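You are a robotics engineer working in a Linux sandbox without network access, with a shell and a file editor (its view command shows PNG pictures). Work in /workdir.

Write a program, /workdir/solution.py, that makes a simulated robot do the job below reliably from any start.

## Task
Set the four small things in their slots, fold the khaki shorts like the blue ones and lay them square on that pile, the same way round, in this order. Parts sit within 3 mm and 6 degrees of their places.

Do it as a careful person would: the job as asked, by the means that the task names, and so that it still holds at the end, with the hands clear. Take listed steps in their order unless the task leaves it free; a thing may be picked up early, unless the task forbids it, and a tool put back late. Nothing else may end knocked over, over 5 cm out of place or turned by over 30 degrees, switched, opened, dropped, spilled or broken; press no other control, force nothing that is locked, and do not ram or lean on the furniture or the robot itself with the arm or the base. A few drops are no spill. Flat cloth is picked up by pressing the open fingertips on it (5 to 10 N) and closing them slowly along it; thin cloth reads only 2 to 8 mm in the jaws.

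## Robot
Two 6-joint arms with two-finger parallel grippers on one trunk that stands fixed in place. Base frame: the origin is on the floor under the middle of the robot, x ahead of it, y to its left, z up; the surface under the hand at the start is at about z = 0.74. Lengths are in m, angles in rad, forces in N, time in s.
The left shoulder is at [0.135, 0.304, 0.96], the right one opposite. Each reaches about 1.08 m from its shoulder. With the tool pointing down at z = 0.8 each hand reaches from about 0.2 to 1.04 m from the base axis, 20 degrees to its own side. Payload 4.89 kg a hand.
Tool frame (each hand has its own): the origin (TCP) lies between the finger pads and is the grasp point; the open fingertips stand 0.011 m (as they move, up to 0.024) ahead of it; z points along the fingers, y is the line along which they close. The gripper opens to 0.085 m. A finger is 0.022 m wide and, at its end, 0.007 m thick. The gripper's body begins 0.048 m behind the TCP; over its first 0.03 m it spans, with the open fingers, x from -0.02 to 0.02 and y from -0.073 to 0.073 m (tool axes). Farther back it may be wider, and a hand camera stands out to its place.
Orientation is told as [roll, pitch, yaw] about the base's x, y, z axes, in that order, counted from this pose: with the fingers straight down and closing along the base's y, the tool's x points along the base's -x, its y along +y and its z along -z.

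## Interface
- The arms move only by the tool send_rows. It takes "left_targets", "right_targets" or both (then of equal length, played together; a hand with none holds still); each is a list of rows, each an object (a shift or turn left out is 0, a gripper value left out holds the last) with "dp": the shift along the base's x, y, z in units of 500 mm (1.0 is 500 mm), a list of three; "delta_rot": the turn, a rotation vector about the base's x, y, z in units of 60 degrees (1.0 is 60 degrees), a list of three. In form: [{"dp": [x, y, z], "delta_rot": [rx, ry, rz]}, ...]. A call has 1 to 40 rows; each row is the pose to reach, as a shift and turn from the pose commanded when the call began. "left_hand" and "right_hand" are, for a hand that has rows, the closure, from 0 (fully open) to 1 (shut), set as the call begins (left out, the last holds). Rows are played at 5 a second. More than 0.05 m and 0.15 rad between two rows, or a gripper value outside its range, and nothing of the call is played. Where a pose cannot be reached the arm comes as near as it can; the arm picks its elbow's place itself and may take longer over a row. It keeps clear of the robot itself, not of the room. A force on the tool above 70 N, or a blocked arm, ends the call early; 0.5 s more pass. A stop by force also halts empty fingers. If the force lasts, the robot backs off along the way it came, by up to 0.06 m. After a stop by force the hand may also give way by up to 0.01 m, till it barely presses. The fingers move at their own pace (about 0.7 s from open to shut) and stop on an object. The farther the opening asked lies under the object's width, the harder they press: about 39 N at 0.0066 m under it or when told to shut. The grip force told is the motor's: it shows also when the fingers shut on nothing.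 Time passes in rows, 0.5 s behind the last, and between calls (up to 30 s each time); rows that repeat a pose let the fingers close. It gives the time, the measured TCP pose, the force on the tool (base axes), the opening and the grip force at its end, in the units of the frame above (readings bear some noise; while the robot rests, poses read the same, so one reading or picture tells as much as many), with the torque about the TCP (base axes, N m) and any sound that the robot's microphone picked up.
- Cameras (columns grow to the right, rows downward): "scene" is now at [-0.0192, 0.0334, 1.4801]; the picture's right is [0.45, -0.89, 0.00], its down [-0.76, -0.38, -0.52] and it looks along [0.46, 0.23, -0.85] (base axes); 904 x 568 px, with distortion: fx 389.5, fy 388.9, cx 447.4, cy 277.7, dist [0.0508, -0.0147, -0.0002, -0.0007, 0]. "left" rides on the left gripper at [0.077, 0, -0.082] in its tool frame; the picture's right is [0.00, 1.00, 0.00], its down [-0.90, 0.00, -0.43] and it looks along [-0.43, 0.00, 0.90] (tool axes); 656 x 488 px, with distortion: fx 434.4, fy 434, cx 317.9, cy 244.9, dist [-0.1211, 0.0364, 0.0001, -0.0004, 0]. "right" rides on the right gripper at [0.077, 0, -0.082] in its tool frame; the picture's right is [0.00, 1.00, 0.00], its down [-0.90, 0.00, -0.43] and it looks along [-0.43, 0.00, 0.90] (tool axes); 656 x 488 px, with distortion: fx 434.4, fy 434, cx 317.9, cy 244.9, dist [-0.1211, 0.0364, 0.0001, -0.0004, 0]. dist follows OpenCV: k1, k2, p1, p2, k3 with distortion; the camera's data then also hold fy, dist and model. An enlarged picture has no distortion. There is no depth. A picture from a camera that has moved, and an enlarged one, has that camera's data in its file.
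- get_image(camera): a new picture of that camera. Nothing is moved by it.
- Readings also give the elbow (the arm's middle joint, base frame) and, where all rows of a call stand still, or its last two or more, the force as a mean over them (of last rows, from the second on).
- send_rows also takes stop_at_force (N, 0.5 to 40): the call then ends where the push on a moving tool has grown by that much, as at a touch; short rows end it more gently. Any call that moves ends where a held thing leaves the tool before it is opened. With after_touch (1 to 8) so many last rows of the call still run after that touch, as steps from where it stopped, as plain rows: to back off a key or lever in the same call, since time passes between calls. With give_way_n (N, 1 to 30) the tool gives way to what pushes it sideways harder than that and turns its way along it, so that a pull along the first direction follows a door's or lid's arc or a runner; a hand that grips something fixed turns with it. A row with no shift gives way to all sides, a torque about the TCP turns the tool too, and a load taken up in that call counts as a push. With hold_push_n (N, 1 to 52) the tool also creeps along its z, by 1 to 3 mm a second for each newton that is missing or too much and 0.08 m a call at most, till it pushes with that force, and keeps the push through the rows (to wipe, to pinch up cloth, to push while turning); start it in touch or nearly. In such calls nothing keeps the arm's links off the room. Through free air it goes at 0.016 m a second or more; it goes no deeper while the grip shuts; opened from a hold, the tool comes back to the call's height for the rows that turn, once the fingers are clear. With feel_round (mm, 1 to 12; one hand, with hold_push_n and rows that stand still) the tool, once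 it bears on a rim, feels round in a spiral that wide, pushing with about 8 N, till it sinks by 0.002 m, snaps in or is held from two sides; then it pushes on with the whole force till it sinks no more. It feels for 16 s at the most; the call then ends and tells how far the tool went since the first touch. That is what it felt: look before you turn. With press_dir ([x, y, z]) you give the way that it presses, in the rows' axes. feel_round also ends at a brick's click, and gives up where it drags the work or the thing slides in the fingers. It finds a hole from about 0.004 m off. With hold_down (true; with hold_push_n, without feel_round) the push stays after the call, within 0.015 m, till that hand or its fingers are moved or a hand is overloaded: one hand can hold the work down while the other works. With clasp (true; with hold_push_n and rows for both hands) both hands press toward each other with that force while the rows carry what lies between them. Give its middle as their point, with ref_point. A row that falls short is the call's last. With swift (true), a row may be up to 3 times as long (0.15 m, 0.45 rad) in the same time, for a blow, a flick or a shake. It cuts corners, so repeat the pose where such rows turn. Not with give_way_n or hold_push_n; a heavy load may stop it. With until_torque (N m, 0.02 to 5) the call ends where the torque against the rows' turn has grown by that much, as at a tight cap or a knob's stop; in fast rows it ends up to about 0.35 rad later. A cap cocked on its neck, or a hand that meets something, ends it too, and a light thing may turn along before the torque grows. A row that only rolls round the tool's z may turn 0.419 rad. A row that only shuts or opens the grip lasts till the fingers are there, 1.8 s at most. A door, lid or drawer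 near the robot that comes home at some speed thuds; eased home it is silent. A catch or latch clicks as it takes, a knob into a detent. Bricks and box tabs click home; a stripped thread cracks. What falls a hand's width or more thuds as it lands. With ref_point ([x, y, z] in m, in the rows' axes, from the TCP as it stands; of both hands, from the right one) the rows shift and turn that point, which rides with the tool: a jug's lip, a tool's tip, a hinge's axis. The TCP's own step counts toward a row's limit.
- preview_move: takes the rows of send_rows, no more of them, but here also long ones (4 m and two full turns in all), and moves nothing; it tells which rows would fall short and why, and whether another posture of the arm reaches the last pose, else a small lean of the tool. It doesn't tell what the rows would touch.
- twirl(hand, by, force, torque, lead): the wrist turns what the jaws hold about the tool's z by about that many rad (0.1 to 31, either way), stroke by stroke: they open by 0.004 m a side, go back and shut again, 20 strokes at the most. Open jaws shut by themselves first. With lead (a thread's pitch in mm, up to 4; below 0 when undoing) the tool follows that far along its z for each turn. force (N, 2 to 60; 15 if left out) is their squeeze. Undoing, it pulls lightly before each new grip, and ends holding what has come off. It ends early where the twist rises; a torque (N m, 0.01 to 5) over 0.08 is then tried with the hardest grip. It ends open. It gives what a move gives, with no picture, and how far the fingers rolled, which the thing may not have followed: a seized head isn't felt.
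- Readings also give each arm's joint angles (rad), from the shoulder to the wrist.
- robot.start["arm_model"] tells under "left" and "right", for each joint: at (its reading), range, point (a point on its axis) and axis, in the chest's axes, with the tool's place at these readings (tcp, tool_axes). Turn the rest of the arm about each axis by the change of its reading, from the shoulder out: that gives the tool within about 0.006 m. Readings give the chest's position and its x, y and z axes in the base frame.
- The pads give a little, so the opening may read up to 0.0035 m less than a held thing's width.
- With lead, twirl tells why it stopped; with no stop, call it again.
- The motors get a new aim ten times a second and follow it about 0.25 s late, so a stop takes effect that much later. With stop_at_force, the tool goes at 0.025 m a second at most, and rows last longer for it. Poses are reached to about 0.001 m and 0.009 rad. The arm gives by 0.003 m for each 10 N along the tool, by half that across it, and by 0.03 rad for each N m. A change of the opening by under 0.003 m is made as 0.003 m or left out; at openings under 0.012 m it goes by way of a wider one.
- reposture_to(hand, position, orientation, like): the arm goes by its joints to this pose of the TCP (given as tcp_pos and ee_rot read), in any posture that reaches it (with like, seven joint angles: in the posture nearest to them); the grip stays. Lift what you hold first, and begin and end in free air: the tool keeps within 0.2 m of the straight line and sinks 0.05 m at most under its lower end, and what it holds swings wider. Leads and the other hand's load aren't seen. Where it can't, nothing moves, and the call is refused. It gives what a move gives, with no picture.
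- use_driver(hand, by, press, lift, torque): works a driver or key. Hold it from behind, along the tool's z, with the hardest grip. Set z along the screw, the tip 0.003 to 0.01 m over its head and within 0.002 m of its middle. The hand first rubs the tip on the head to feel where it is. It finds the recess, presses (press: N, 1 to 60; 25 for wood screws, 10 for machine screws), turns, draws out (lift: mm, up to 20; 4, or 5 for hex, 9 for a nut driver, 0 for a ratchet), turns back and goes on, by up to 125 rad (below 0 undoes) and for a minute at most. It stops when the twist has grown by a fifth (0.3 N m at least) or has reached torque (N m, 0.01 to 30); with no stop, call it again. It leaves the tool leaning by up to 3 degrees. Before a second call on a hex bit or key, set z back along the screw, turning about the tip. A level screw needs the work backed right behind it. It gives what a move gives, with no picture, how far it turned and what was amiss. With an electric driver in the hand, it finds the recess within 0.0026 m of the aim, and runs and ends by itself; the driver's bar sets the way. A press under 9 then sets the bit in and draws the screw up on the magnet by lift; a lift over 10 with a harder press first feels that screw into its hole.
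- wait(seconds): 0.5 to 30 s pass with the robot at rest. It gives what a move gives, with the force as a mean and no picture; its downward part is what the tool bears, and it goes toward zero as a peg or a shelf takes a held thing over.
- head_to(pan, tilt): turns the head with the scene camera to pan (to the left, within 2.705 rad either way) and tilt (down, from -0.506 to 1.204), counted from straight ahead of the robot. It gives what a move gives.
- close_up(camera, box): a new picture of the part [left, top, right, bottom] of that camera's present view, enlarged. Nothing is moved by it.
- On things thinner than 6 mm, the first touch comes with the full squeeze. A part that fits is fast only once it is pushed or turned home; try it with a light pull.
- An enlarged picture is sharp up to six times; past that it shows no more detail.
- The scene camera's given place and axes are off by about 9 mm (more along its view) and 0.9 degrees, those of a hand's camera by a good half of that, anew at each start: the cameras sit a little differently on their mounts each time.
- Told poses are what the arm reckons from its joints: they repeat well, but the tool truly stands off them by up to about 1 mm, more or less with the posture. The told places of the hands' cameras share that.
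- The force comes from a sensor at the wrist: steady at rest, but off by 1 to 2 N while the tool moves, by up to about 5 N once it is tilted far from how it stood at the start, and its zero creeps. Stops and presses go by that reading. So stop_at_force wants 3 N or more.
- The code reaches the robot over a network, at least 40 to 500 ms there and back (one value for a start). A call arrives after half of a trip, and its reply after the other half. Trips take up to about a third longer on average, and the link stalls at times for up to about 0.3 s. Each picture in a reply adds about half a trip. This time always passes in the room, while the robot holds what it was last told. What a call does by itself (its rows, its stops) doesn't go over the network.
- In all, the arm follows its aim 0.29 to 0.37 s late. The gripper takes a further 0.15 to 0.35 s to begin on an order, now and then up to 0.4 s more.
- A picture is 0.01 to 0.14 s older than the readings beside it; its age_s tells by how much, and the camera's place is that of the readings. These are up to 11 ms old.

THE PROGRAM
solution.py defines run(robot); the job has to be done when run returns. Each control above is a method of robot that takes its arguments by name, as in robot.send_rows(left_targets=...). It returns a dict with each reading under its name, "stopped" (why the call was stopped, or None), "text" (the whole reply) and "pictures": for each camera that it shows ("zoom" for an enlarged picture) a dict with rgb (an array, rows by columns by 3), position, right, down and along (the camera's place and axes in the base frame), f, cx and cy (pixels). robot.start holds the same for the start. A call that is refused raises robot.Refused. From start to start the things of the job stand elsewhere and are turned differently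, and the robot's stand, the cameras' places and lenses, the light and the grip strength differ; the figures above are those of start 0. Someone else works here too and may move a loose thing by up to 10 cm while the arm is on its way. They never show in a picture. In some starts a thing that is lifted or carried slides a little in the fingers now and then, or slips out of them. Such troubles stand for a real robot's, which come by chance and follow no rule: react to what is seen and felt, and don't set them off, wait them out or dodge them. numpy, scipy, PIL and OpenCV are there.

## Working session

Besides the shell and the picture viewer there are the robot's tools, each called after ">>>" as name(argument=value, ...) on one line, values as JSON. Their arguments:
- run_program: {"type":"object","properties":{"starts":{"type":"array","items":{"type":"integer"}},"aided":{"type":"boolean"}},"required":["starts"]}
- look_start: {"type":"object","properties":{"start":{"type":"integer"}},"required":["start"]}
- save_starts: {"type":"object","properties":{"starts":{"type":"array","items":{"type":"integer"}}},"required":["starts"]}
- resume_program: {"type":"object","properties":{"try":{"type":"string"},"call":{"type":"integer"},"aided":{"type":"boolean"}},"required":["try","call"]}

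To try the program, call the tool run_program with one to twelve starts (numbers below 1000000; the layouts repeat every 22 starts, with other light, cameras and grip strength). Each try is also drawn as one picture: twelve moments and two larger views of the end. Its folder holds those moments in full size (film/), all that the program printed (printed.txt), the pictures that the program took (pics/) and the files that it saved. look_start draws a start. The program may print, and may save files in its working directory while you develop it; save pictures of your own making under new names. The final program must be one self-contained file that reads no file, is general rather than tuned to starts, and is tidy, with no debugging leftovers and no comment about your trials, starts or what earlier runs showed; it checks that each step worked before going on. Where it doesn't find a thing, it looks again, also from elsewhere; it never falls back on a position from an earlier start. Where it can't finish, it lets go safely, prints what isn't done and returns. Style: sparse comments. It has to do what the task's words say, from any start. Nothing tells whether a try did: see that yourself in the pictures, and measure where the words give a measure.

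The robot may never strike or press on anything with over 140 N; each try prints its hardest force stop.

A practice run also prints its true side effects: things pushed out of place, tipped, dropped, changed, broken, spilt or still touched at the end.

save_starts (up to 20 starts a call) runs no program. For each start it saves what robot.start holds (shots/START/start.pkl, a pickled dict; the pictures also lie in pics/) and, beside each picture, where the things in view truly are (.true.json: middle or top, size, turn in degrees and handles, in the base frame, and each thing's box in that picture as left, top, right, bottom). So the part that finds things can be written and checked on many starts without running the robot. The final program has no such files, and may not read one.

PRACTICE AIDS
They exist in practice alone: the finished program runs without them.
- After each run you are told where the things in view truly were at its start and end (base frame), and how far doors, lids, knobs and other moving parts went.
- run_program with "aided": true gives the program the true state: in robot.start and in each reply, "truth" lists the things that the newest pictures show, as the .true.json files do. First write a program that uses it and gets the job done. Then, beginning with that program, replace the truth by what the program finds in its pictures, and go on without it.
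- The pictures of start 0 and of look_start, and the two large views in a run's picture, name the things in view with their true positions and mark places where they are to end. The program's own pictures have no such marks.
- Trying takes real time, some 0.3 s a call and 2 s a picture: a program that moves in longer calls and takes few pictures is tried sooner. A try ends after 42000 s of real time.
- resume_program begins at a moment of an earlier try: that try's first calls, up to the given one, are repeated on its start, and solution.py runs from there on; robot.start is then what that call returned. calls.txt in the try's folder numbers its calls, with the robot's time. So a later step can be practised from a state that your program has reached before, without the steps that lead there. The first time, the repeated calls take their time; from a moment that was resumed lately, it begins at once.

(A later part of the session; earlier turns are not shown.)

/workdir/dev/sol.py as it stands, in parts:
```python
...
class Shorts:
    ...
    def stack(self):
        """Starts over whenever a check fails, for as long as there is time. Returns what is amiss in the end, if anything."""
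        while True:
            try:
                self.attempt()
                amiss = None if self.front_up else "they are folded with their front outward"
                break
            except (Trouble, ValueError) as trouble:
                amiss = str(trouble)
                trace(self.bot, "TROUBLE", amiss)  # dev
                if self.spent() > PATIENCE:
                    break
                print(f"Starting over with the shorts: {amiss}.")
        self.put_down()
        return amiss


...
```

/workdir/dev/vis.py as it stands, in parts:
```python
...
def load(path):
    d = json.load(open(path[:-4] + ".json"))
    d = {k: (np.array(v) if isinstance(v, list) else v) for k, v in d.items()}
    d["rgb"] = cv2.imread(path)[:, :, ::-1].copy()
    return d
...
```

```bash
cd /workdir && cat src/a_core.py src/m_final.py; ls runs/036_start213/pics | sed -n '1,2000p' | awk -F_ '$1>=488 && $1<=515' | grep png | tr '\n' ' '
```

```text
"""Seats four small parts in their caddy, then folds the khaki shorts and lays them on the blue pile."""
from itertools import product

import cv2
import numpy as np
from scipy.ndimage import label
from scipy.optimize import least_squares
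from scipy.spatial.transform import Rotation as Rot

HANDS = ("left", "right")
SIDE = {"left": 1, "right": -1}
OTHER = {"left": "right", "right": "left"}
SHOULDER = {"left": np.array([0.06, 0.42, 0.96]), "right": np.array([0.06, -0.42, 0.96])}
DOWN = np.diag([-1.0, 1.0, -1.0])
UP = np.array([0.0, 0.0, 1.0])
LENS = np.array([0.077, 0, -0.082])
LENS_AXES = np.array([[0, -0.902, -0.431], [1, 0, 0], [0, -0.431, 0.902]])
FAST = dict(step=0.12, swing=0.36)
TABLE = 0.74


class Trouble(Exception):
    pass


# ---------------------------------------------------------------- geometry

def unit(v):
    return np.asarray(v) / np.linalg.norm(v)


def rot2(a):
    return np.array([[np.cos(a), -np.sin(a)], [np.sin(a), np.cos(a)]])


def heading(v):
    return np.arctan2(v[1], v[0])


def at(xy, z):
    return np.array([xy[0], xy[1], z])


def turn(v):
    return Rot.from_rotvec(v).as_matrix()


def spin(a):
    return turn([0, 0, a])


def rotvec(R):
    return Rot.from_matrix(R).as_rotvec()


def angle(Ra, Rb):
    return np.linalg.norm(rotvec(Rb @ Ra.T))


def blend(Ra, Rb, s):
    return turn(rotvec(Rb @ Ra.T) * s) @ Ra


def beyond(a, b, rows):
    """Whether two poses lie farther apart than so many plain rows."""
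    return np.linalg.norm(b[0] - a[0]) > 0.05 * rows or angle(a[1], b[1]) > 0.15 * rows


def aim(azimuth, tilt=0.0, roll=0.0):
    """Tool axes with the fingers tilted from straight down toward an azimuth."""
    return spin(azimuth) @ turn([0, -tilt, 0]) @ DOWN @ spin(roll)


def fingertip(width):
    return np.interp(width, [0.02, 0.043, 0.06, 0.075, 0.085], [0.025, 0.0235, 0.0205, 0.016, 0.012])


def closure(width):
    return float(np.clip(1 - width / 0.085, 0, 1))


def posture(h, p, R):
    """The arm's stretch (0.817 at most), azimuth and last joint's angle at a pose."""
    w = np.asarray(p) - 0.242 * R[:, 2] - SHOULDER[h]
    azimuth = heading(w) + SIDE[h] * np.arcsin(min(1, 0.134 / np.hypot(w[0], w[1])))
    axis = unit(np.cross(R[:, 2], [-np.sin(azimuth), np.cos(azimuth), 1e-6]))
    w = w - 0.1 * axis
    return np.hypot(w[:2] @ rot2(azimuth)[:, 0], w[2]), azimuth, np.arctan2(np.cross(axis, R[:, 0]) @ R[:, 2], -axis @ R[:, 0])


def outward(azimuth, a):
    return turn(a * np.array([np.sin(azimuth), -np.cos(azimuth), 0]))


def leaned(h, p, R):
    """R, leaned outward as far as the arm needs to reach p."""
    azimuth = posture(h, p, R)[1]
    return min((outward(azimuth, a) @ R for a in np.arange(0, 1.5, 0.04)), key=lambda Q: max(0.8, posture(h, p, Q)[0]))


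def pitched(h, p, R):
    """R, turned about the line along which the jaws close as far as the arm needs to reach p."""
    return min((R @ turn([0, a, 0]) for a in sorted(np.arange(-0.8, 0.81, 0.04), key=abs)), key=lambda Q: max(0.8, posture(h, p, Q)[0]))


def nearest(h, p, R, limit=0.803):
    """The pose, leaned and then drawn in toward the shoulder till the arm reaches it."""
    Q = leaned(h, p, R)
    while posture(h, p, Q)[0] > limit:
        p = p - 0.002 * unit(at(p - SHOULDER[h], 0))
    return p, Q


def reined(h, p, R):
    """The pose, shifted toward the shoulder if the arm is too short for it."""
    while posture(h, p, R)[0] > 0.813:
        p = p - 0.002 * unit((p - 0.242 * R[:, 2] - SHOULDER[h]) * [1, 1, p[2] > 1])
    return p, R


def reaches(h, p, R):
    stretch, _, wrist = posture(h, p, R)
    return 0.2 < stretch <= 0.803 and abs(wrist) < 2.8


def eye(h, target, distance, swivel=0.0, slant=0.44):
    """A pose from which the hand's camera looks at a point."""
    azimuth = heading(target - SHOULDER[h])
    poses = []
    for a in np.arange(0, 1.2, 0.04):
        R = outward(azimuth, a) @ aim(azimuth + swivel, slant - 0.44)
        poses.append((target - R @ (LENS + distance * LENS_AXES[:, 2]), R))
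    return min(poses, key=lambda pose: max(0.79, posture(h, *pose)[0]))


def parked(h):
    return np.array([0.42, 0.6 * SIDE[h], 1.13]), aim(0.3 * SIDE[h])


# ---------------------------------------------------------------- the robot

class Bot:
    def __init__(self, robot):
        self.robot = robot
        self.state = dict(robot.start)
        self.pose = {h: self.measured(h) for h in HANDS}
        self.mount = {camera: np.zeros(6) for camera in HANDS + ("scene",)}

    def measured(self, h):
        return np.array(self.state[h + "_tcp_pos"], float), Rot.from_euler("xyz", self.state[h + "_ee_rot"]).as_matrix() @ DOWN

    def width(self, h):
        return self.state[h + "_width"]

    def call(self, name, **args):
        try:
            self.state.update(getattr(self.robot, name)(**args))
        except self.robot.Refused as refusal:
            self.state["stopped"] = f"refused: {refusal}"
        return self.state

    def look(self, camera):
        view = View(self.call("get_image", camera=camera)["pictures"][camera], self.mount[camera])
        if camera in HANDS:
            view.hidden = jaws(view, self.width(camera))
        trace(self, "pic", camera)  # dev
        return view

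    def rows(self, h, start, goal, step, swing, least=1, ease=False):
        """Poses from start to goal; a long roll goes the way that the last joint allows."""
        (p, R), (q, Q) = start, goal
        a, b = posture(h, p, R)[2], posture(h, q, Q)[2]
        if abs(b - a) < 2.5:
            a = b = 0
        R, Q = R @ spin(a), Q @ spin(b)
        n = int(max(least, np.ceil(max(np.linalg.norm(q - p) / step, (angle(R, Q) + abs(b - a)) / swing) - 1e-6)))
        shares = np.arange(1, n + 1) / n
        if ease:
            shares -= np.sin(2 * np.pi * shares) / (2 * np.pi)
        return [reined(h, p + (q - p) * s, blend(R, Q, s) @ spin(-a - (b - a) * s)) for s in shares]

    def move(self, *stops, step=0.045, swing=0.14, rows=1, rest=0, grip=None, ease=False, **options):
        """Takes the hands through the stops, each a dict of poses. Returns why it was stopped, if it was."""
        paths = {h: [self.pose[h]] for h in HANDS if h in stops[0]}
        for stop in stops:
            legs = lambda n: {h: self.rows(h, paths[h][-1], stop[h], step, swing, n, ease) for h in paths}
            for h, leg in legs(max(map(len, legs(stop.get("rows", rows)).values()))).items():
                paths[h] += leg
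        return self.play({h: path[1:] + path[-1:] * rest for h, path in paths.items()}, grip, **options)

    def row(self, h, p, R):
        p0, R0 = self.pose[h]
        return {"dp": ((p - p0) / 0.5).tolist(), "delta_rot": (rotvec(R @ R0.T) / (np.pi / 3)).tolist()}

    def preview(self, *stops):
        return self.robot.preview_move(**{h + "_targets": [self.row(h, *stop[h]) for stop in stops] for h in stops[0]})["text"]

    def clear(self, h, p, R):
        """Whether the arm gets to a pose without meeting the robot itself."""
        return "would meet" not in self.preview({h: (p, R @ spin(posture(h, p, R)[2]))})

    def play(self, paths, grip=None, **options):
        """Sends the rows. A row that falls short ends a call; if it was nearly reached, the rest is sent anew."""
        stopped, detours = None, 0
        while all(paths.values()) and not stopped:
            count = min(next((i for i, (_, R) in enumerate(path[:40]) if angle(self.pose[h][1], R) > 2.8), min(len(path), 40)) for h, path in paths.items())
            args = {h + "_hand": closure(width) for h, width in (grip or {}).items()}
            for h, path in paths.items():
                args[h + "_targets"] = [self.row(h, *pose) for pose in path[:count]]
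                if any(beyond(a, b, 0.98) for a, b in zip([self.pose[h]] + path, path[:count])):
                    args["swift"] = True
            stopped = self.call("send_rows", **args, **options)["stopped"]
            got = {h: self.measured(h) for h in paths}
            misses = np.max([[max(np.linalg.norm(p - got[h][0]), 0.1 * angle(R, got[h][1])) for p, R in path[:count]] for h, path in paths.items()], 0)
            arrived = misses[-1] < 0.008 and not stopped and "hold_push_n" not in options
            self.pose.update({h: path[count - 1] for h, path in paths.items()} if arrived else got)
            if not (arrived or stopped or options):
                count, stopped = 1 + misses.argmin(), "out of reach" if misses.min() > 0.04 else None
                trace(self, "ASTRAY", count, len(misses), misses.min(), self.state["text"][self.state["text"].find("short") - 30:][:200].replace("\n", " "))  # dev
            elif "short" in self.state["text"].replace("shorts", ""): trace(self, "SHORT", self.state["text"][self.state["text"].find("short") - 30:][:200].replace("\n", " "))  # dev
            if stopped and "stop_at_force" not in options: trace(self, "STOPPED", stopped)  # dev
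            paths, grip = {h: path[count:] for h, path in paths.items()}, None
            if detours < 3 and any(path and beyond(self.pose[h], path[0], 2.9) for h, path in paths.items()):
                paths = {h: self.rows(h, self.pose[h], path[0], 1, 9, 2) + path[1:] for h, path in paths.items()}
                detours += 1
        return stopped

    def go(self, h, *poses, grip=None, **options):
        return self.move(*({h: pose} for pose in poses), grip=None if grip is None else {h: grip}, **options)

    def shifted(self, h, by):
        return self.pose[h][0] + by, self.pose[h][1]

    def jaw(self, h, width, **options):
        return self.go(h, self.pose[h], grip=width, rows=3, **options)


def run(robot):
    bot = Bot(robot)
    kit, amiss = Kit(bot), "the small things come first"
    try:
        kit.survey()
        kit.seat_all()
    except Trouble as trouble:
        print(f"Stopped: {trouble}.")
    if kit.done == set(PARTS):
        shorts = Shorts(bot, kit)
        amiss = shorts.stack()
        kit.verify()
        kit.seat_all()
    for h in HANDS:
        bot.go(h, bot.shifted(h, 0.05 * UP), parked(h), grip=0.085, **FAST)
    bot.call("head_to", pan=0.2, tilt=0.85)
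    amiss = amiss or shorts.last_look()
    for name in sorted(set(PARTS) - kit.done):
        print(f"Not done: the {name} isn't in its slot.")
    if amiss:
        print(f"Not done: the shorts aren't neatly on the pile ({amiss}).")
488_right.png 489_right.png 490_right.png 495_scene.png 501_left.png 503_left.png 510_left.png 512_left.png 514_left.png 
```

```bash
cd /workdir && python3 - <<'E'
L=[l.split() for l in open('runs/036_start213/calls.txt')]
rows=[(int(l[0]),float(l[1]),l[3]) for l in L if l and l[0].isdigit()]
for i,(n,t,c) in enumerate(rows):
    if c=='head_to' and i>5: print('--- head_to',n,t)
    if 2<i<len(rows)-8 and c=='get_image' and [r[2] for r in rows[i+1:i+7]]==['send_rows']*5+['get_image']:
        print(n,t,[round(rows[j][1]-rows[j-1][1],1) for j in range(i-2,i+8)])
E
ls runs/036_start213/film; cat dev/seq.py
```

```text
--- head_to 119 172.3
157 241.8 [6.5, 3.8, 0.3, 5.7, 5.5, 3.5, 2.0, 2.0, 0.3, 2.4]
--- head_to 213 409.5
217 419.0 [3.3, 3.3, 0.3, 3.8, 2.9, 3.5, 6.1, 2.2, 0.3, 2.0]
295 553.9 [6.6, 3.9, 0.3, 5.7, 5.6, 4.5, 2.9, 2.8, 0.3, 2.5]
--- head_to 305 585.4
337 639.7 [3.3, 3.8, 0.3, 5.8, 5.4, 3.6, 2.0, 1.9, 0.3, 2.3]
--- head_to 371 730.6
376 737.8 [1.2, 1.4, 0.3, 3.1, 2.3, 3.1, 5.2, 2.1, 0.3, 2.2]
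451 859.5 [4.7, 3.8, 0.3, 5.8, 5.6, 3.8, 2.0, 1.9, 0.3, 1.3]
--- head_to 460 882.0
--- head_to 477 909.7
--- head_to 492 935.9
--- head_to 507 960.1
--- head_to 522 985.3
--- head_to 537 1009.6
--- head_to 552 1035.7
--- head_to 567 1062.5
--- head_to 602 1119.4
00_0s.png
01_46s.png
02_97s.png
03_172s.png
04_257s.png
05_415s.png
06_512s.png
07_599s.png
08_711s.png
09_822s.png
10_955s.png
11_1120s.png
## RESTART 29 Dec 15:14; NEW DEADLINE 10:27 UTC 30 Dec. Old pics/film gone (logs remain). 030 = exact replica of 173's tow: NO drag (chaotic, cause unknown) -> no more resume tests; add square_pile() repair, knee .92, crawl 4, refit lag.
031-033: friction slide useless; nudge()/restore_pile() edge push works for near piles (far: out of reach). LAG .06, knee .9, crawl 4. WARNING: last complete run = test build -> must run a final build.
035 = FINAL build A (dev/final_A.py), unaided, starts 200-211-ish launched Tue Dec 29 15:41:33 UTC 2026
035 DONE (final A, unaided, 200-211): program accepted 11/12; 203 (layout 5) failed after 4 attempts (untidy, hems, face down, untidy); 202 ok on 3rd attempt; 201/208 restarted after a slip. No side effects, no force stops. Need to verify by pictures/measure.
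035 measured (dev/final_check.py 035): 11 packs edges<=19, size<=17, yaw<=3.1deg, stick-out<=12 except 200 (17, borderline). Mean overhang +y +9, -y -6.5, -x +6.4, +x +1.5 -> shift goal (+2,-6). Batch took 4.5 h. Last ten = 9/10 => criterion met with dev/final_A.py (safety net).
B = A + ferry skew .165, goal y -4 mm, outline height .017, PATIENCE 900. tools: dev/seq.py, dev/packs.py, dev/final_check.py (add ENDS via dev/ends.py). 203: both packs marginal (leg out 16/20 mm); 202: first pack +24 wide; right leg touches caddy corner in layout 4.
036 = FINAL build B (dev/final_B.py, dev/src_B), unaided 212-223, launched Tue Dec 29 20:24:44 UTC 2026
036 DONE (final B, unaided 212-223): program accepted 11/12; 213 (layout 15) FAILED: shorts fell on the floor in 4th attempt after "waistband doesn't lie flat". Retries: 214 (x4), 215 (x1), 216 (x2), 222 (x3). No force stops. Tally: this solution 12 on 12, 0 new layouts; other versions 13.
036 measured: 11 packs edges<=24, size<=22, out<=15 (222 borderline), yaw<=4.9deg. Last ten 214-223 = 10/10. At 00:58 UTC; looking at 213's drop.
"""seq.py RUN START W COLS [lo hi]: overhead + scene pictures of the cloth stage of a final-build run"""
import sys,glob,json,cv2,numpy as np
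run,s,W,cols=sys.argv[1],sys.argv[2],int(sys.argv[3]),int(sys.argv[4]); lo,hi=map(int,sys.argv[5:7]) if len(sys.argv)>5 else (0,9999)
fs=sorted(glob.glob(f"/workdir/runs/{run}_start{s}/pics/*.png")); ims=[]; began=False
for f in fs:
    c=json.load(open(f[:-4]+".json")); n=int(f.split("/")[-1].split("_")[0]); cam=f.split("_")[-1][:-4]
    over=cam=="left" and c["along"][2]<-.7 and c["position"][2]>1.07
    if cam=="scene" and c["along"][2]>-.5: began=True
    if not began or not lo<=n<=hi or not(over or (cam=="scene" and "o" not in sys.argv[7:])): continue
    im=cv2.imread(f)
    if cam=="scene": im=im[:520,105:805]
    im=cv2.resize(im,(W,W*3//4),interpolation=cv2.INTER_AREA); cv2.putText(im,str(n),(3,14),0,.5,(255,255,0),2); ims.append(im)
print(len(ims)); ims+=[ims[0]*0]*(-len(ims)%cols); cv2.imwrite("/workdir/pics/m.png",np.vstack([np.hstack(ims[i:i+cols]) for i in range(0,len(ims),cols)]))
```

```bash
cd /workdir && python3 - <<'E'
import glob,json,cv2,numpy as np
fs=sorted(glob.glob("runs/036_start213/pics/*.png"))
out=[]
for i,f in enumerate(fs):
    c=json.load(open(f[:-4]+".json")); cam=f.split("_")[-1][:-4]
    if cam=="scene" and c["along"][2]>-.5 and i+1<len(fs):
        g=fs[i+1]; d=json.load(open(g[:-4]+".json"))
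        if g.endswith("left.png") and d["along"][2]<-.7 and d["position"][2]>1.07:
            out.append((f,g)); print(f,g,np.round(d["position"],3))
rows=[]
for f,g in out:
    a=cv2.imread(f)[:488,130:780]; b=cv2.imread(g)
    rows.append(np.vstack([cv2.resize(a,(480,360)),cv2.resize(b,(480,360))]))
cv2.imwrite("pics/m.png",np.hstack(rows))
E
```

```text
runs/036_start213/pics/186_scene.png runs/036_start213/pics/193_left.png [0.7   0.418 1.212]
runs/036_start213/pics/335_scene.png runs/036_start213/pics/341_left.png [0.702 0.418 1.207]
runs/036_start213/pics/378_scene.png runs/036_start213/pics/384_left.png [0.701 0.418 1.208]
runs/036_start213/pics/495_scene.png runs/036_start213/pics/501_left.png [0.7   0.419 1.208]
```

View /workdir/pics/m.png

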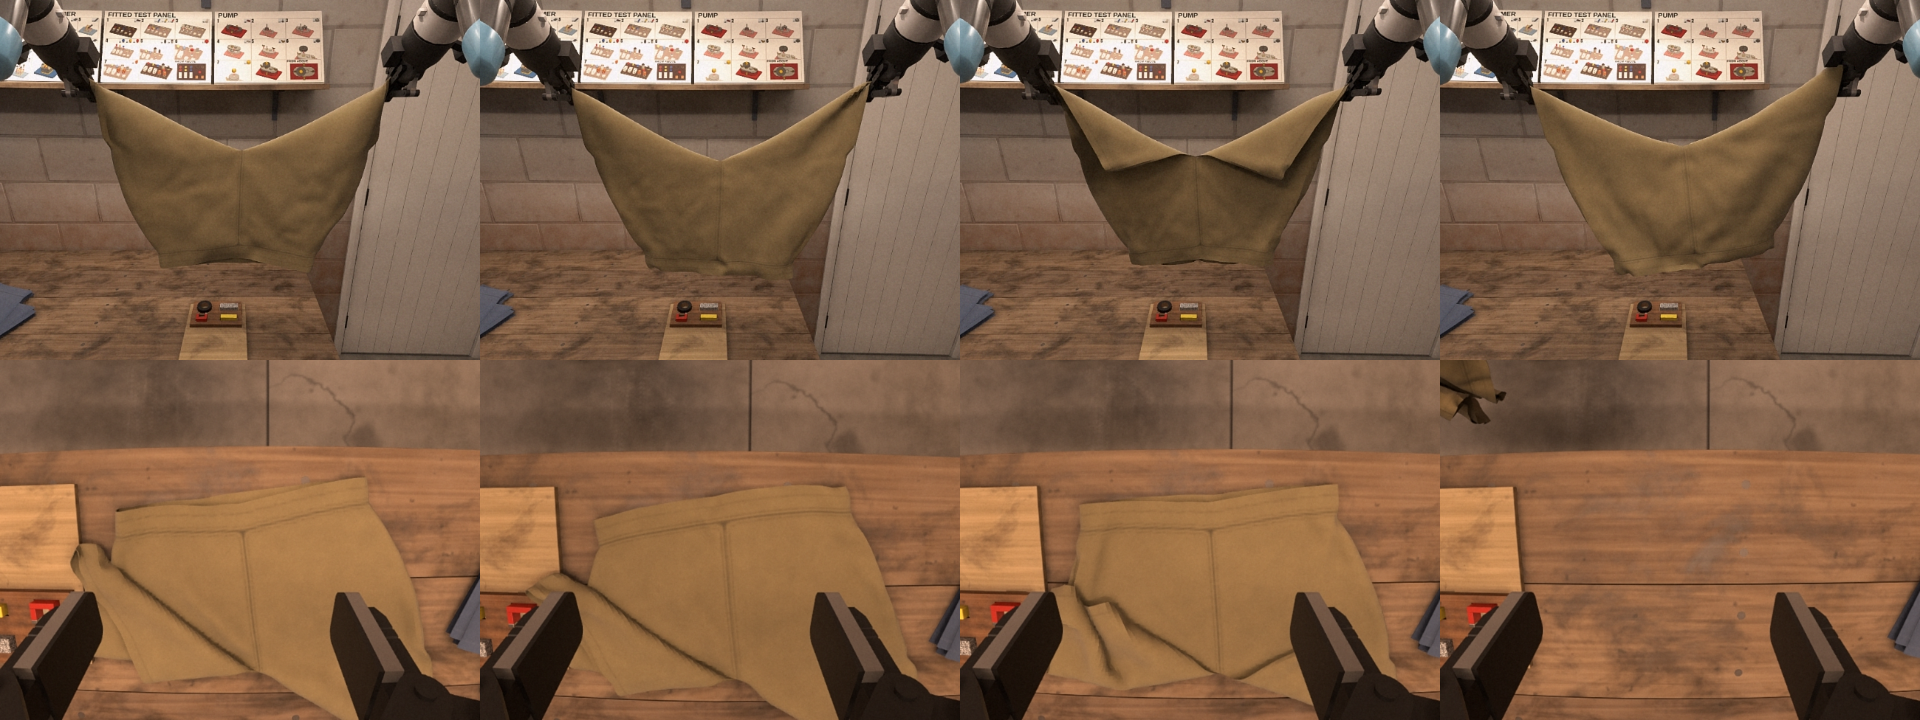

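```bash
cd /workdir && python3 - <<'E'
import glob,json,cv2,numpy as np
rows=[]
for n in ("335","495"):
    a=cv2.imread(f"runs/036_start213/pics/{n}_scene.png")
    l=cv2.resize(a[60:190,200:330],(520,520),interpolation=cv2.INTER_CUBIC); r=cv2.resize(a[50:180,600:730],(520,520),interpolation=cv2.INTER_CUBIC)
    rows.append(np.hstack([l,r]))
cv2.imwrite("pics/m.png",np.vstack(rows))
E
python3 dev/seq.py 036 213 320 6 440 500 && cp pics/m.png pics/m2.png; python3 - <<'E'
import glob,json,cv2,numpy as np
rows=[]
for n in ("335","495"):
    a=cv2.imread(f"/workdir/runs/036_start213/pics/{n}_scene.png")
    l=cv2.resize(a[60:190,200:330],(520,520),interpolation=cv2.INTER_CUBIC); r=cv2.resize(a[50:180,600:730],(520,520),interpolation=cv2.INTER_CUBIC)
    rows.append(np.hstack([l,r]))
cv2.imwrite("/workdir/pics/m.png",np.vstack(rows))
E
ls runs/036_start213/pics | grep png | awk -F_ '$1>=440 && $1<=500' | tr '\n' ' '; sed -n 405,452p runs/036_start213/calls.txt | tr '\n' ';'
```

```text
5
440_scene.png 442_left.png 443_left.png 444_left.png 446_left.png 447_left.png 448_left.png 454_scene.png 456_right.png 457_right.png 458_right.png 460_right.png 461_right.png 462_right.png 468_scene.png 470_left.png 471_left.png 472_left.png 474_left.png 475_left.png 476_left.png 482_scene.png 484_right.png 485_right.png 486_right.png 488_right.png 489_right.png 490_right.png 495_scene.png 405 784.9 s preview_move;406 787.1 s send_rows;407 793.6 s send_rows;408 797.4 s send_rows;409 801.5 s send_rows;410 801.8 s get_image;411 803.5 s send_rows;412 803.8 s get_image;413 804.2 s get_image;414 804.6 s get_image;415 806.5 s send_rows;416 806.8 s get_image;417 807.3 s get_image;418 807.7 s get_image;419 808.2 s preview_move;420 810.4 s send_rows;421 813.9 s send_rows;422 817.7 s send_rows;423 821.9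 s send_rows;424 822.2 s get_image;425 823.9 s send_rows;426 824.1 s get_image;427 824.6 s get_image;428 825.0 s get_image;429 827.0 s send_rows;430 827.2 s get_image;431 827.7 s get_image;432 828.1 s get_image;433 828.7 s preview_move;434 830.9 s send_rows;435 833.8 s send_rows;436 837.5 s send_rows;437 841.6 s send_rows;438 841.9 s get_image;439 843.5 s send_rows;440 843.8 s get_image;441 844.2 s get_image;442 844.7 s get_image;443 846.8 s send_rows;444 847.0 s get_image;445 847.5 s get_image;446 847.9 s get_image;447 848.5 s preview_move;448 850.7 s send_rows;449 855.4 s send_rows;450 859.2 s send_rows;451 859.5 s get_image;452 865.3 s send_rows;
```

View /workdir/pics/m.png

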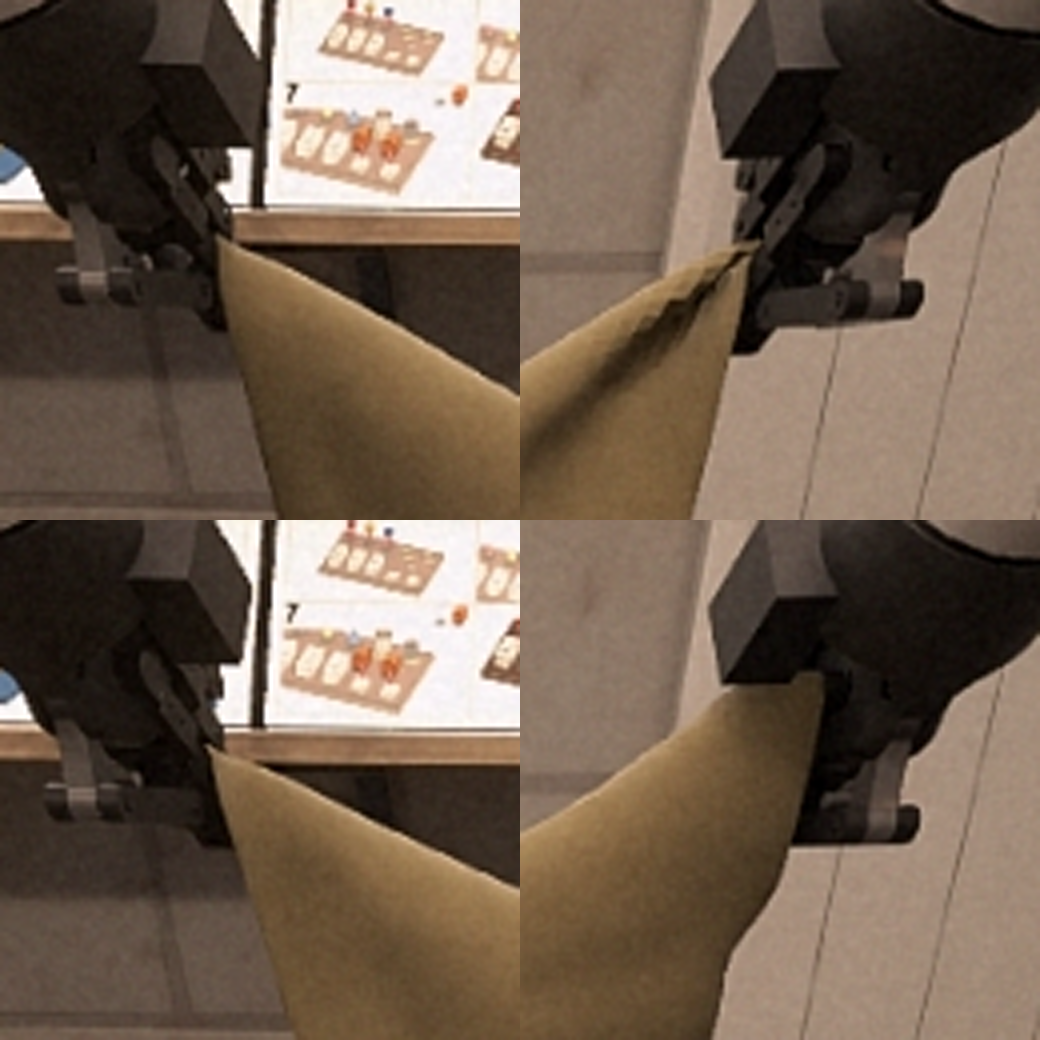

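```bash
cd /workdir && python3 - <<'E'
import glob,json,cv2,numpy as np
ims=[]
for n in ("501","503","510","512","514"):
    f=f"runs/036_start213/pics/{n}_left.png"; c=json.load(open(f[:-4]+".json"))
    print(n,{k:np.round(c[k],3).tolist() for k in ("position","right","down","along")})
    im=cv2.imread(f); cv2.putText(im,n,(5,480),0,.8,(255,255,0),2); ims.append(im)
im=cv2.imread("runs/036_start213/film/10_955s.png"); print(im.shape); ims.append(cv2.resize(im,(656,488)))
cv2.imwrite("pics/m.png",np.vstack([np.hstack(ims[:3]),np.hstack(ims[3:])]))
E
```

```text
501 {'position': [0.7, 0.419, 1.208], 'right': [-0.001, 1.0, -0.001], 'down': [0.987, 0.002, 0.162], 'along': [0.162, -0.001, -0.987]}
503 {'position': [0.724, 0.419, 1.195], 'right': [-0.002, 1.0, -0.002], 'down': [0.962, 0.002, 0.274], 'along': [0.274, -0.002, -0.962]}
510 {'position': [0.941, 0.42, 1.214], 'right': [0.676, -0.737, -0.003], 'down': [-0.737, -0.676, 0.0], 'along': [-0.002, 0.002, -1.0]}
512 {'position': [0.766, -0.177, 1.213], 'right': [0.04, -0.998, 0.051], 'down': [-0.997, -0.043, -0.059], 'along': [0.061, -0.048, -0.997]}
514 {'position': [0.844, 0.531, 1.214], 'right': [0.772, -0.635, 0.002], 'down': [-0.635, -0.772, 0.002], 'along': [-0.0, -0.003, -1.0]}
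(400, 640, 3)
```

View /workdir/pics/m.png

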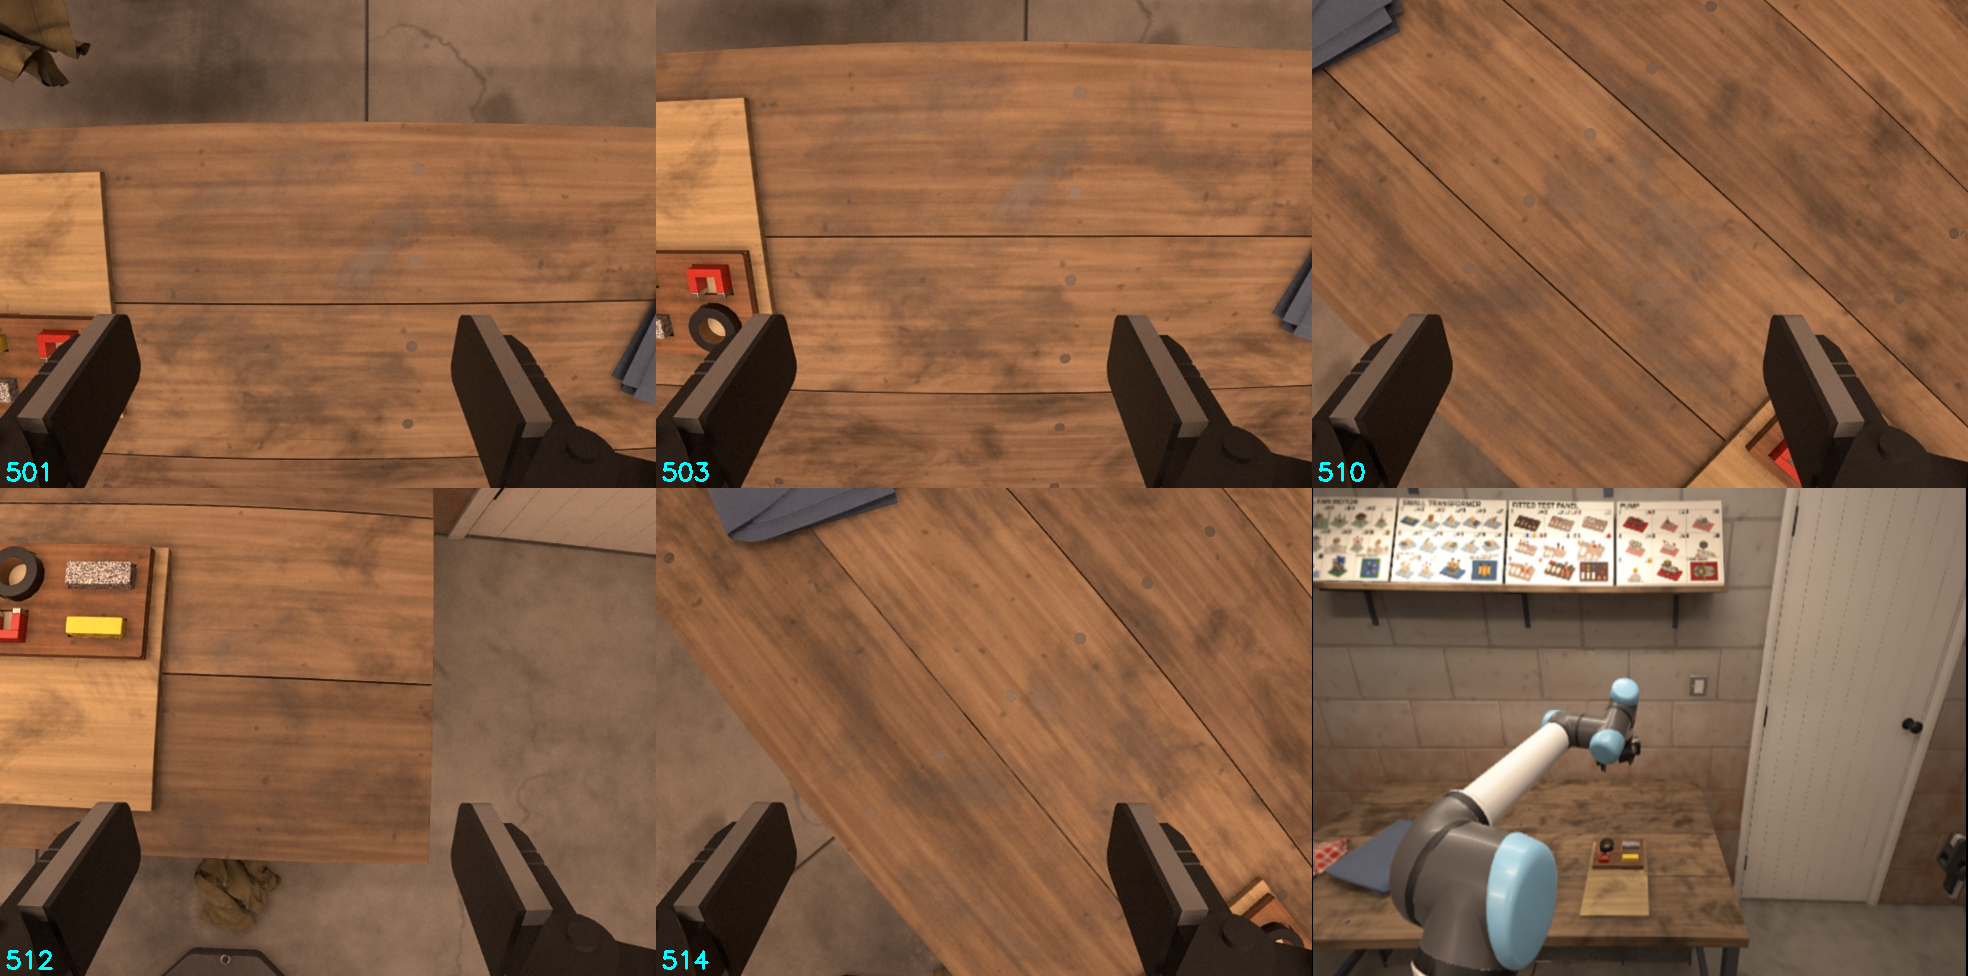

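```bash
cd /workdir && python3 - <<'E'
import json,cv2,numpy as np
def ray(n,px):
    c=json.load(open(f"runs/036_start213/pics/{n}_left.json"))
    K=np.array([[c["f"],0,c["cx"]],[0,c.get("fy",c["f"]),c["cy"]],[0,0,1]])
    u=cv2.undistortPoints(np.array([[px]],float),K,np.array(c["dist"],float))[0,0]
    return np.array(c["position"]),np.array(c["along"])+u[0]*np.array(c["right"])+u[1]*np.array(c["down"])
p,d=ray("512",(237,405)); print("floor spot in 512",np.round(p+d*(0.03-p[2])/d[2],3))
p,d=ray("501",(50,55))
for z in (0.03,0.3,0.45,0.6): print("501 ray at z",z,np.round(p+d*(z-p[2])/d[2],3))
print("right hand waited at (0.45, %.2f, 1.05)"%(0.419-0.5))
E
for r in 035 036; do for d in runs/${r}_start*; do f=$(ls $d/pics/*.png | head -1); l=$(ls $d/pics/*.png | tail -1); echo "$d $(tail -1 $d/calls.txt | cut -d' ' -f2) s  first $(date -r $f +%H:%M) last $(date -r $l +%H:%M) calls $(date -r $d/calls.txt +%H:%M) | $(cat $d/printed.txt | sed 's/Starting over with the shorts: //' | uniq | tr '\n' ' ' | cut -c1-250)"; done; done; nproc
```

```text
floor spot in 512 [ 0.396 -0.033  0.03 ]
501 ray at z 0.03 [ 0.369 -0.312  0.03 ]
501 ray at z 0.3 [ 0.445 -0.144  0.3  ]
501 ray at z 0.45 [ 0.487 -0.051  0.45 ]
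501 ray at z 0.6 [0.529 0.042 0.6  ]
right hand waited at (0.45, -0.08, 1.05)
runs/035_start200 415.3 s  first 00:00 last 00:00 calls 00:00 | 
runs/035_start201 361.0 s  first 00:00 last 00:00 calls 00:00 | the cloth isn't in the fingers. 
runs/035_start202 762.0 s  first 00:00 last 00:00 calls 00:00 | the fold came out untidy. the shorts lie face down. 
runs/035_start203 993.5 s  first 00:00 last 00:00 calls 00:00 | the fold came out untidy. the hems weren't found. the shorts lie face down. Not done: the shorts aren't neatly on the pile (the fold came out untidy). 
runs/035_start204 359.9 s  first 00:00 last 00:00 calls 00:00 | 
runs/035_start205 304.0 s  first 00:00 last 00:00 calls 00:00 | 
runs/035_start206 360.8 s  first 00:00 last 00:00 calls 00:00 | 
runs/035_start207 323.9 s  first 00:00 last 00:00 calls 00:00 | 
runs/035_start208 394.3 s  first 00:00 last 00:00 calls 00:00 | stopped in row 8 (left hand): the held thing left the tool; the commanded pose is now the measured one. 
runs/035_start209 357.9 s  first 00:00 last 00:00 calls 00:00 | 
runs/035_start210 398.2 s  first 00:00 last 00:00 calls 00:00 | 
runs/035_start211 384.6 s  first 00:00 last 00:00 calls 00:00 | 
runs/036_start212 408.8 s  first 00:00 last 00:00 calls 00:00 | 
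runs/036_start213 1119.4 s  first 00:00 last 00:00 calls 00:00 | the shorts don't lie square on the pile. the shorts lie face down. the fold came out untidy. the waistband doesn't lie flat. the khaki shorts weren't found. Not done: the shorts aren't neatly on the pile (the khaki shorts weren't found). 
runs/036_start214 843.0 s  first 00:00 last 00:00 calls 00:00 | the fold came out untidy. the shorts lie face down. the fold came out untidy. the shorts lie face down. 
runs/036_start215 564.4 s  first 00:00 last 00:00 calls 00:00 | the fold came out untidy. 
runs/036_start216 733.5 s  first 00:00 last 00:00 calls 00:00 | the shorts don't lie square on the pile. the shorts lie face down. 
runs/036_start217 357.7 s  first 00:00 last 00:00 calls 00:00 | 
runs/036_start218 433.9 s  first 00:00 last 00:00 calls 00:00 | 
runs/036_start219 362.3 s  first 00:00 last 00:00 calls 00:00 | 
runs/036_start220 317.5 s  first 00:00 last 00:00 calls 00:00 | 
runs/036_start221 326.5 s  first 00:00 last 00:00 calls 00:00 | 
runs/036_start222 821.6 s  first 00:00 last 00:00 calls 00:00 | the hanging corner couldn't be caught. the shorts don't lie square on the pile. the shorts lie face down. 
runs/036_start223 335.3 s  first 00:00 last 00:00 calls 00:00 | 
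2
```

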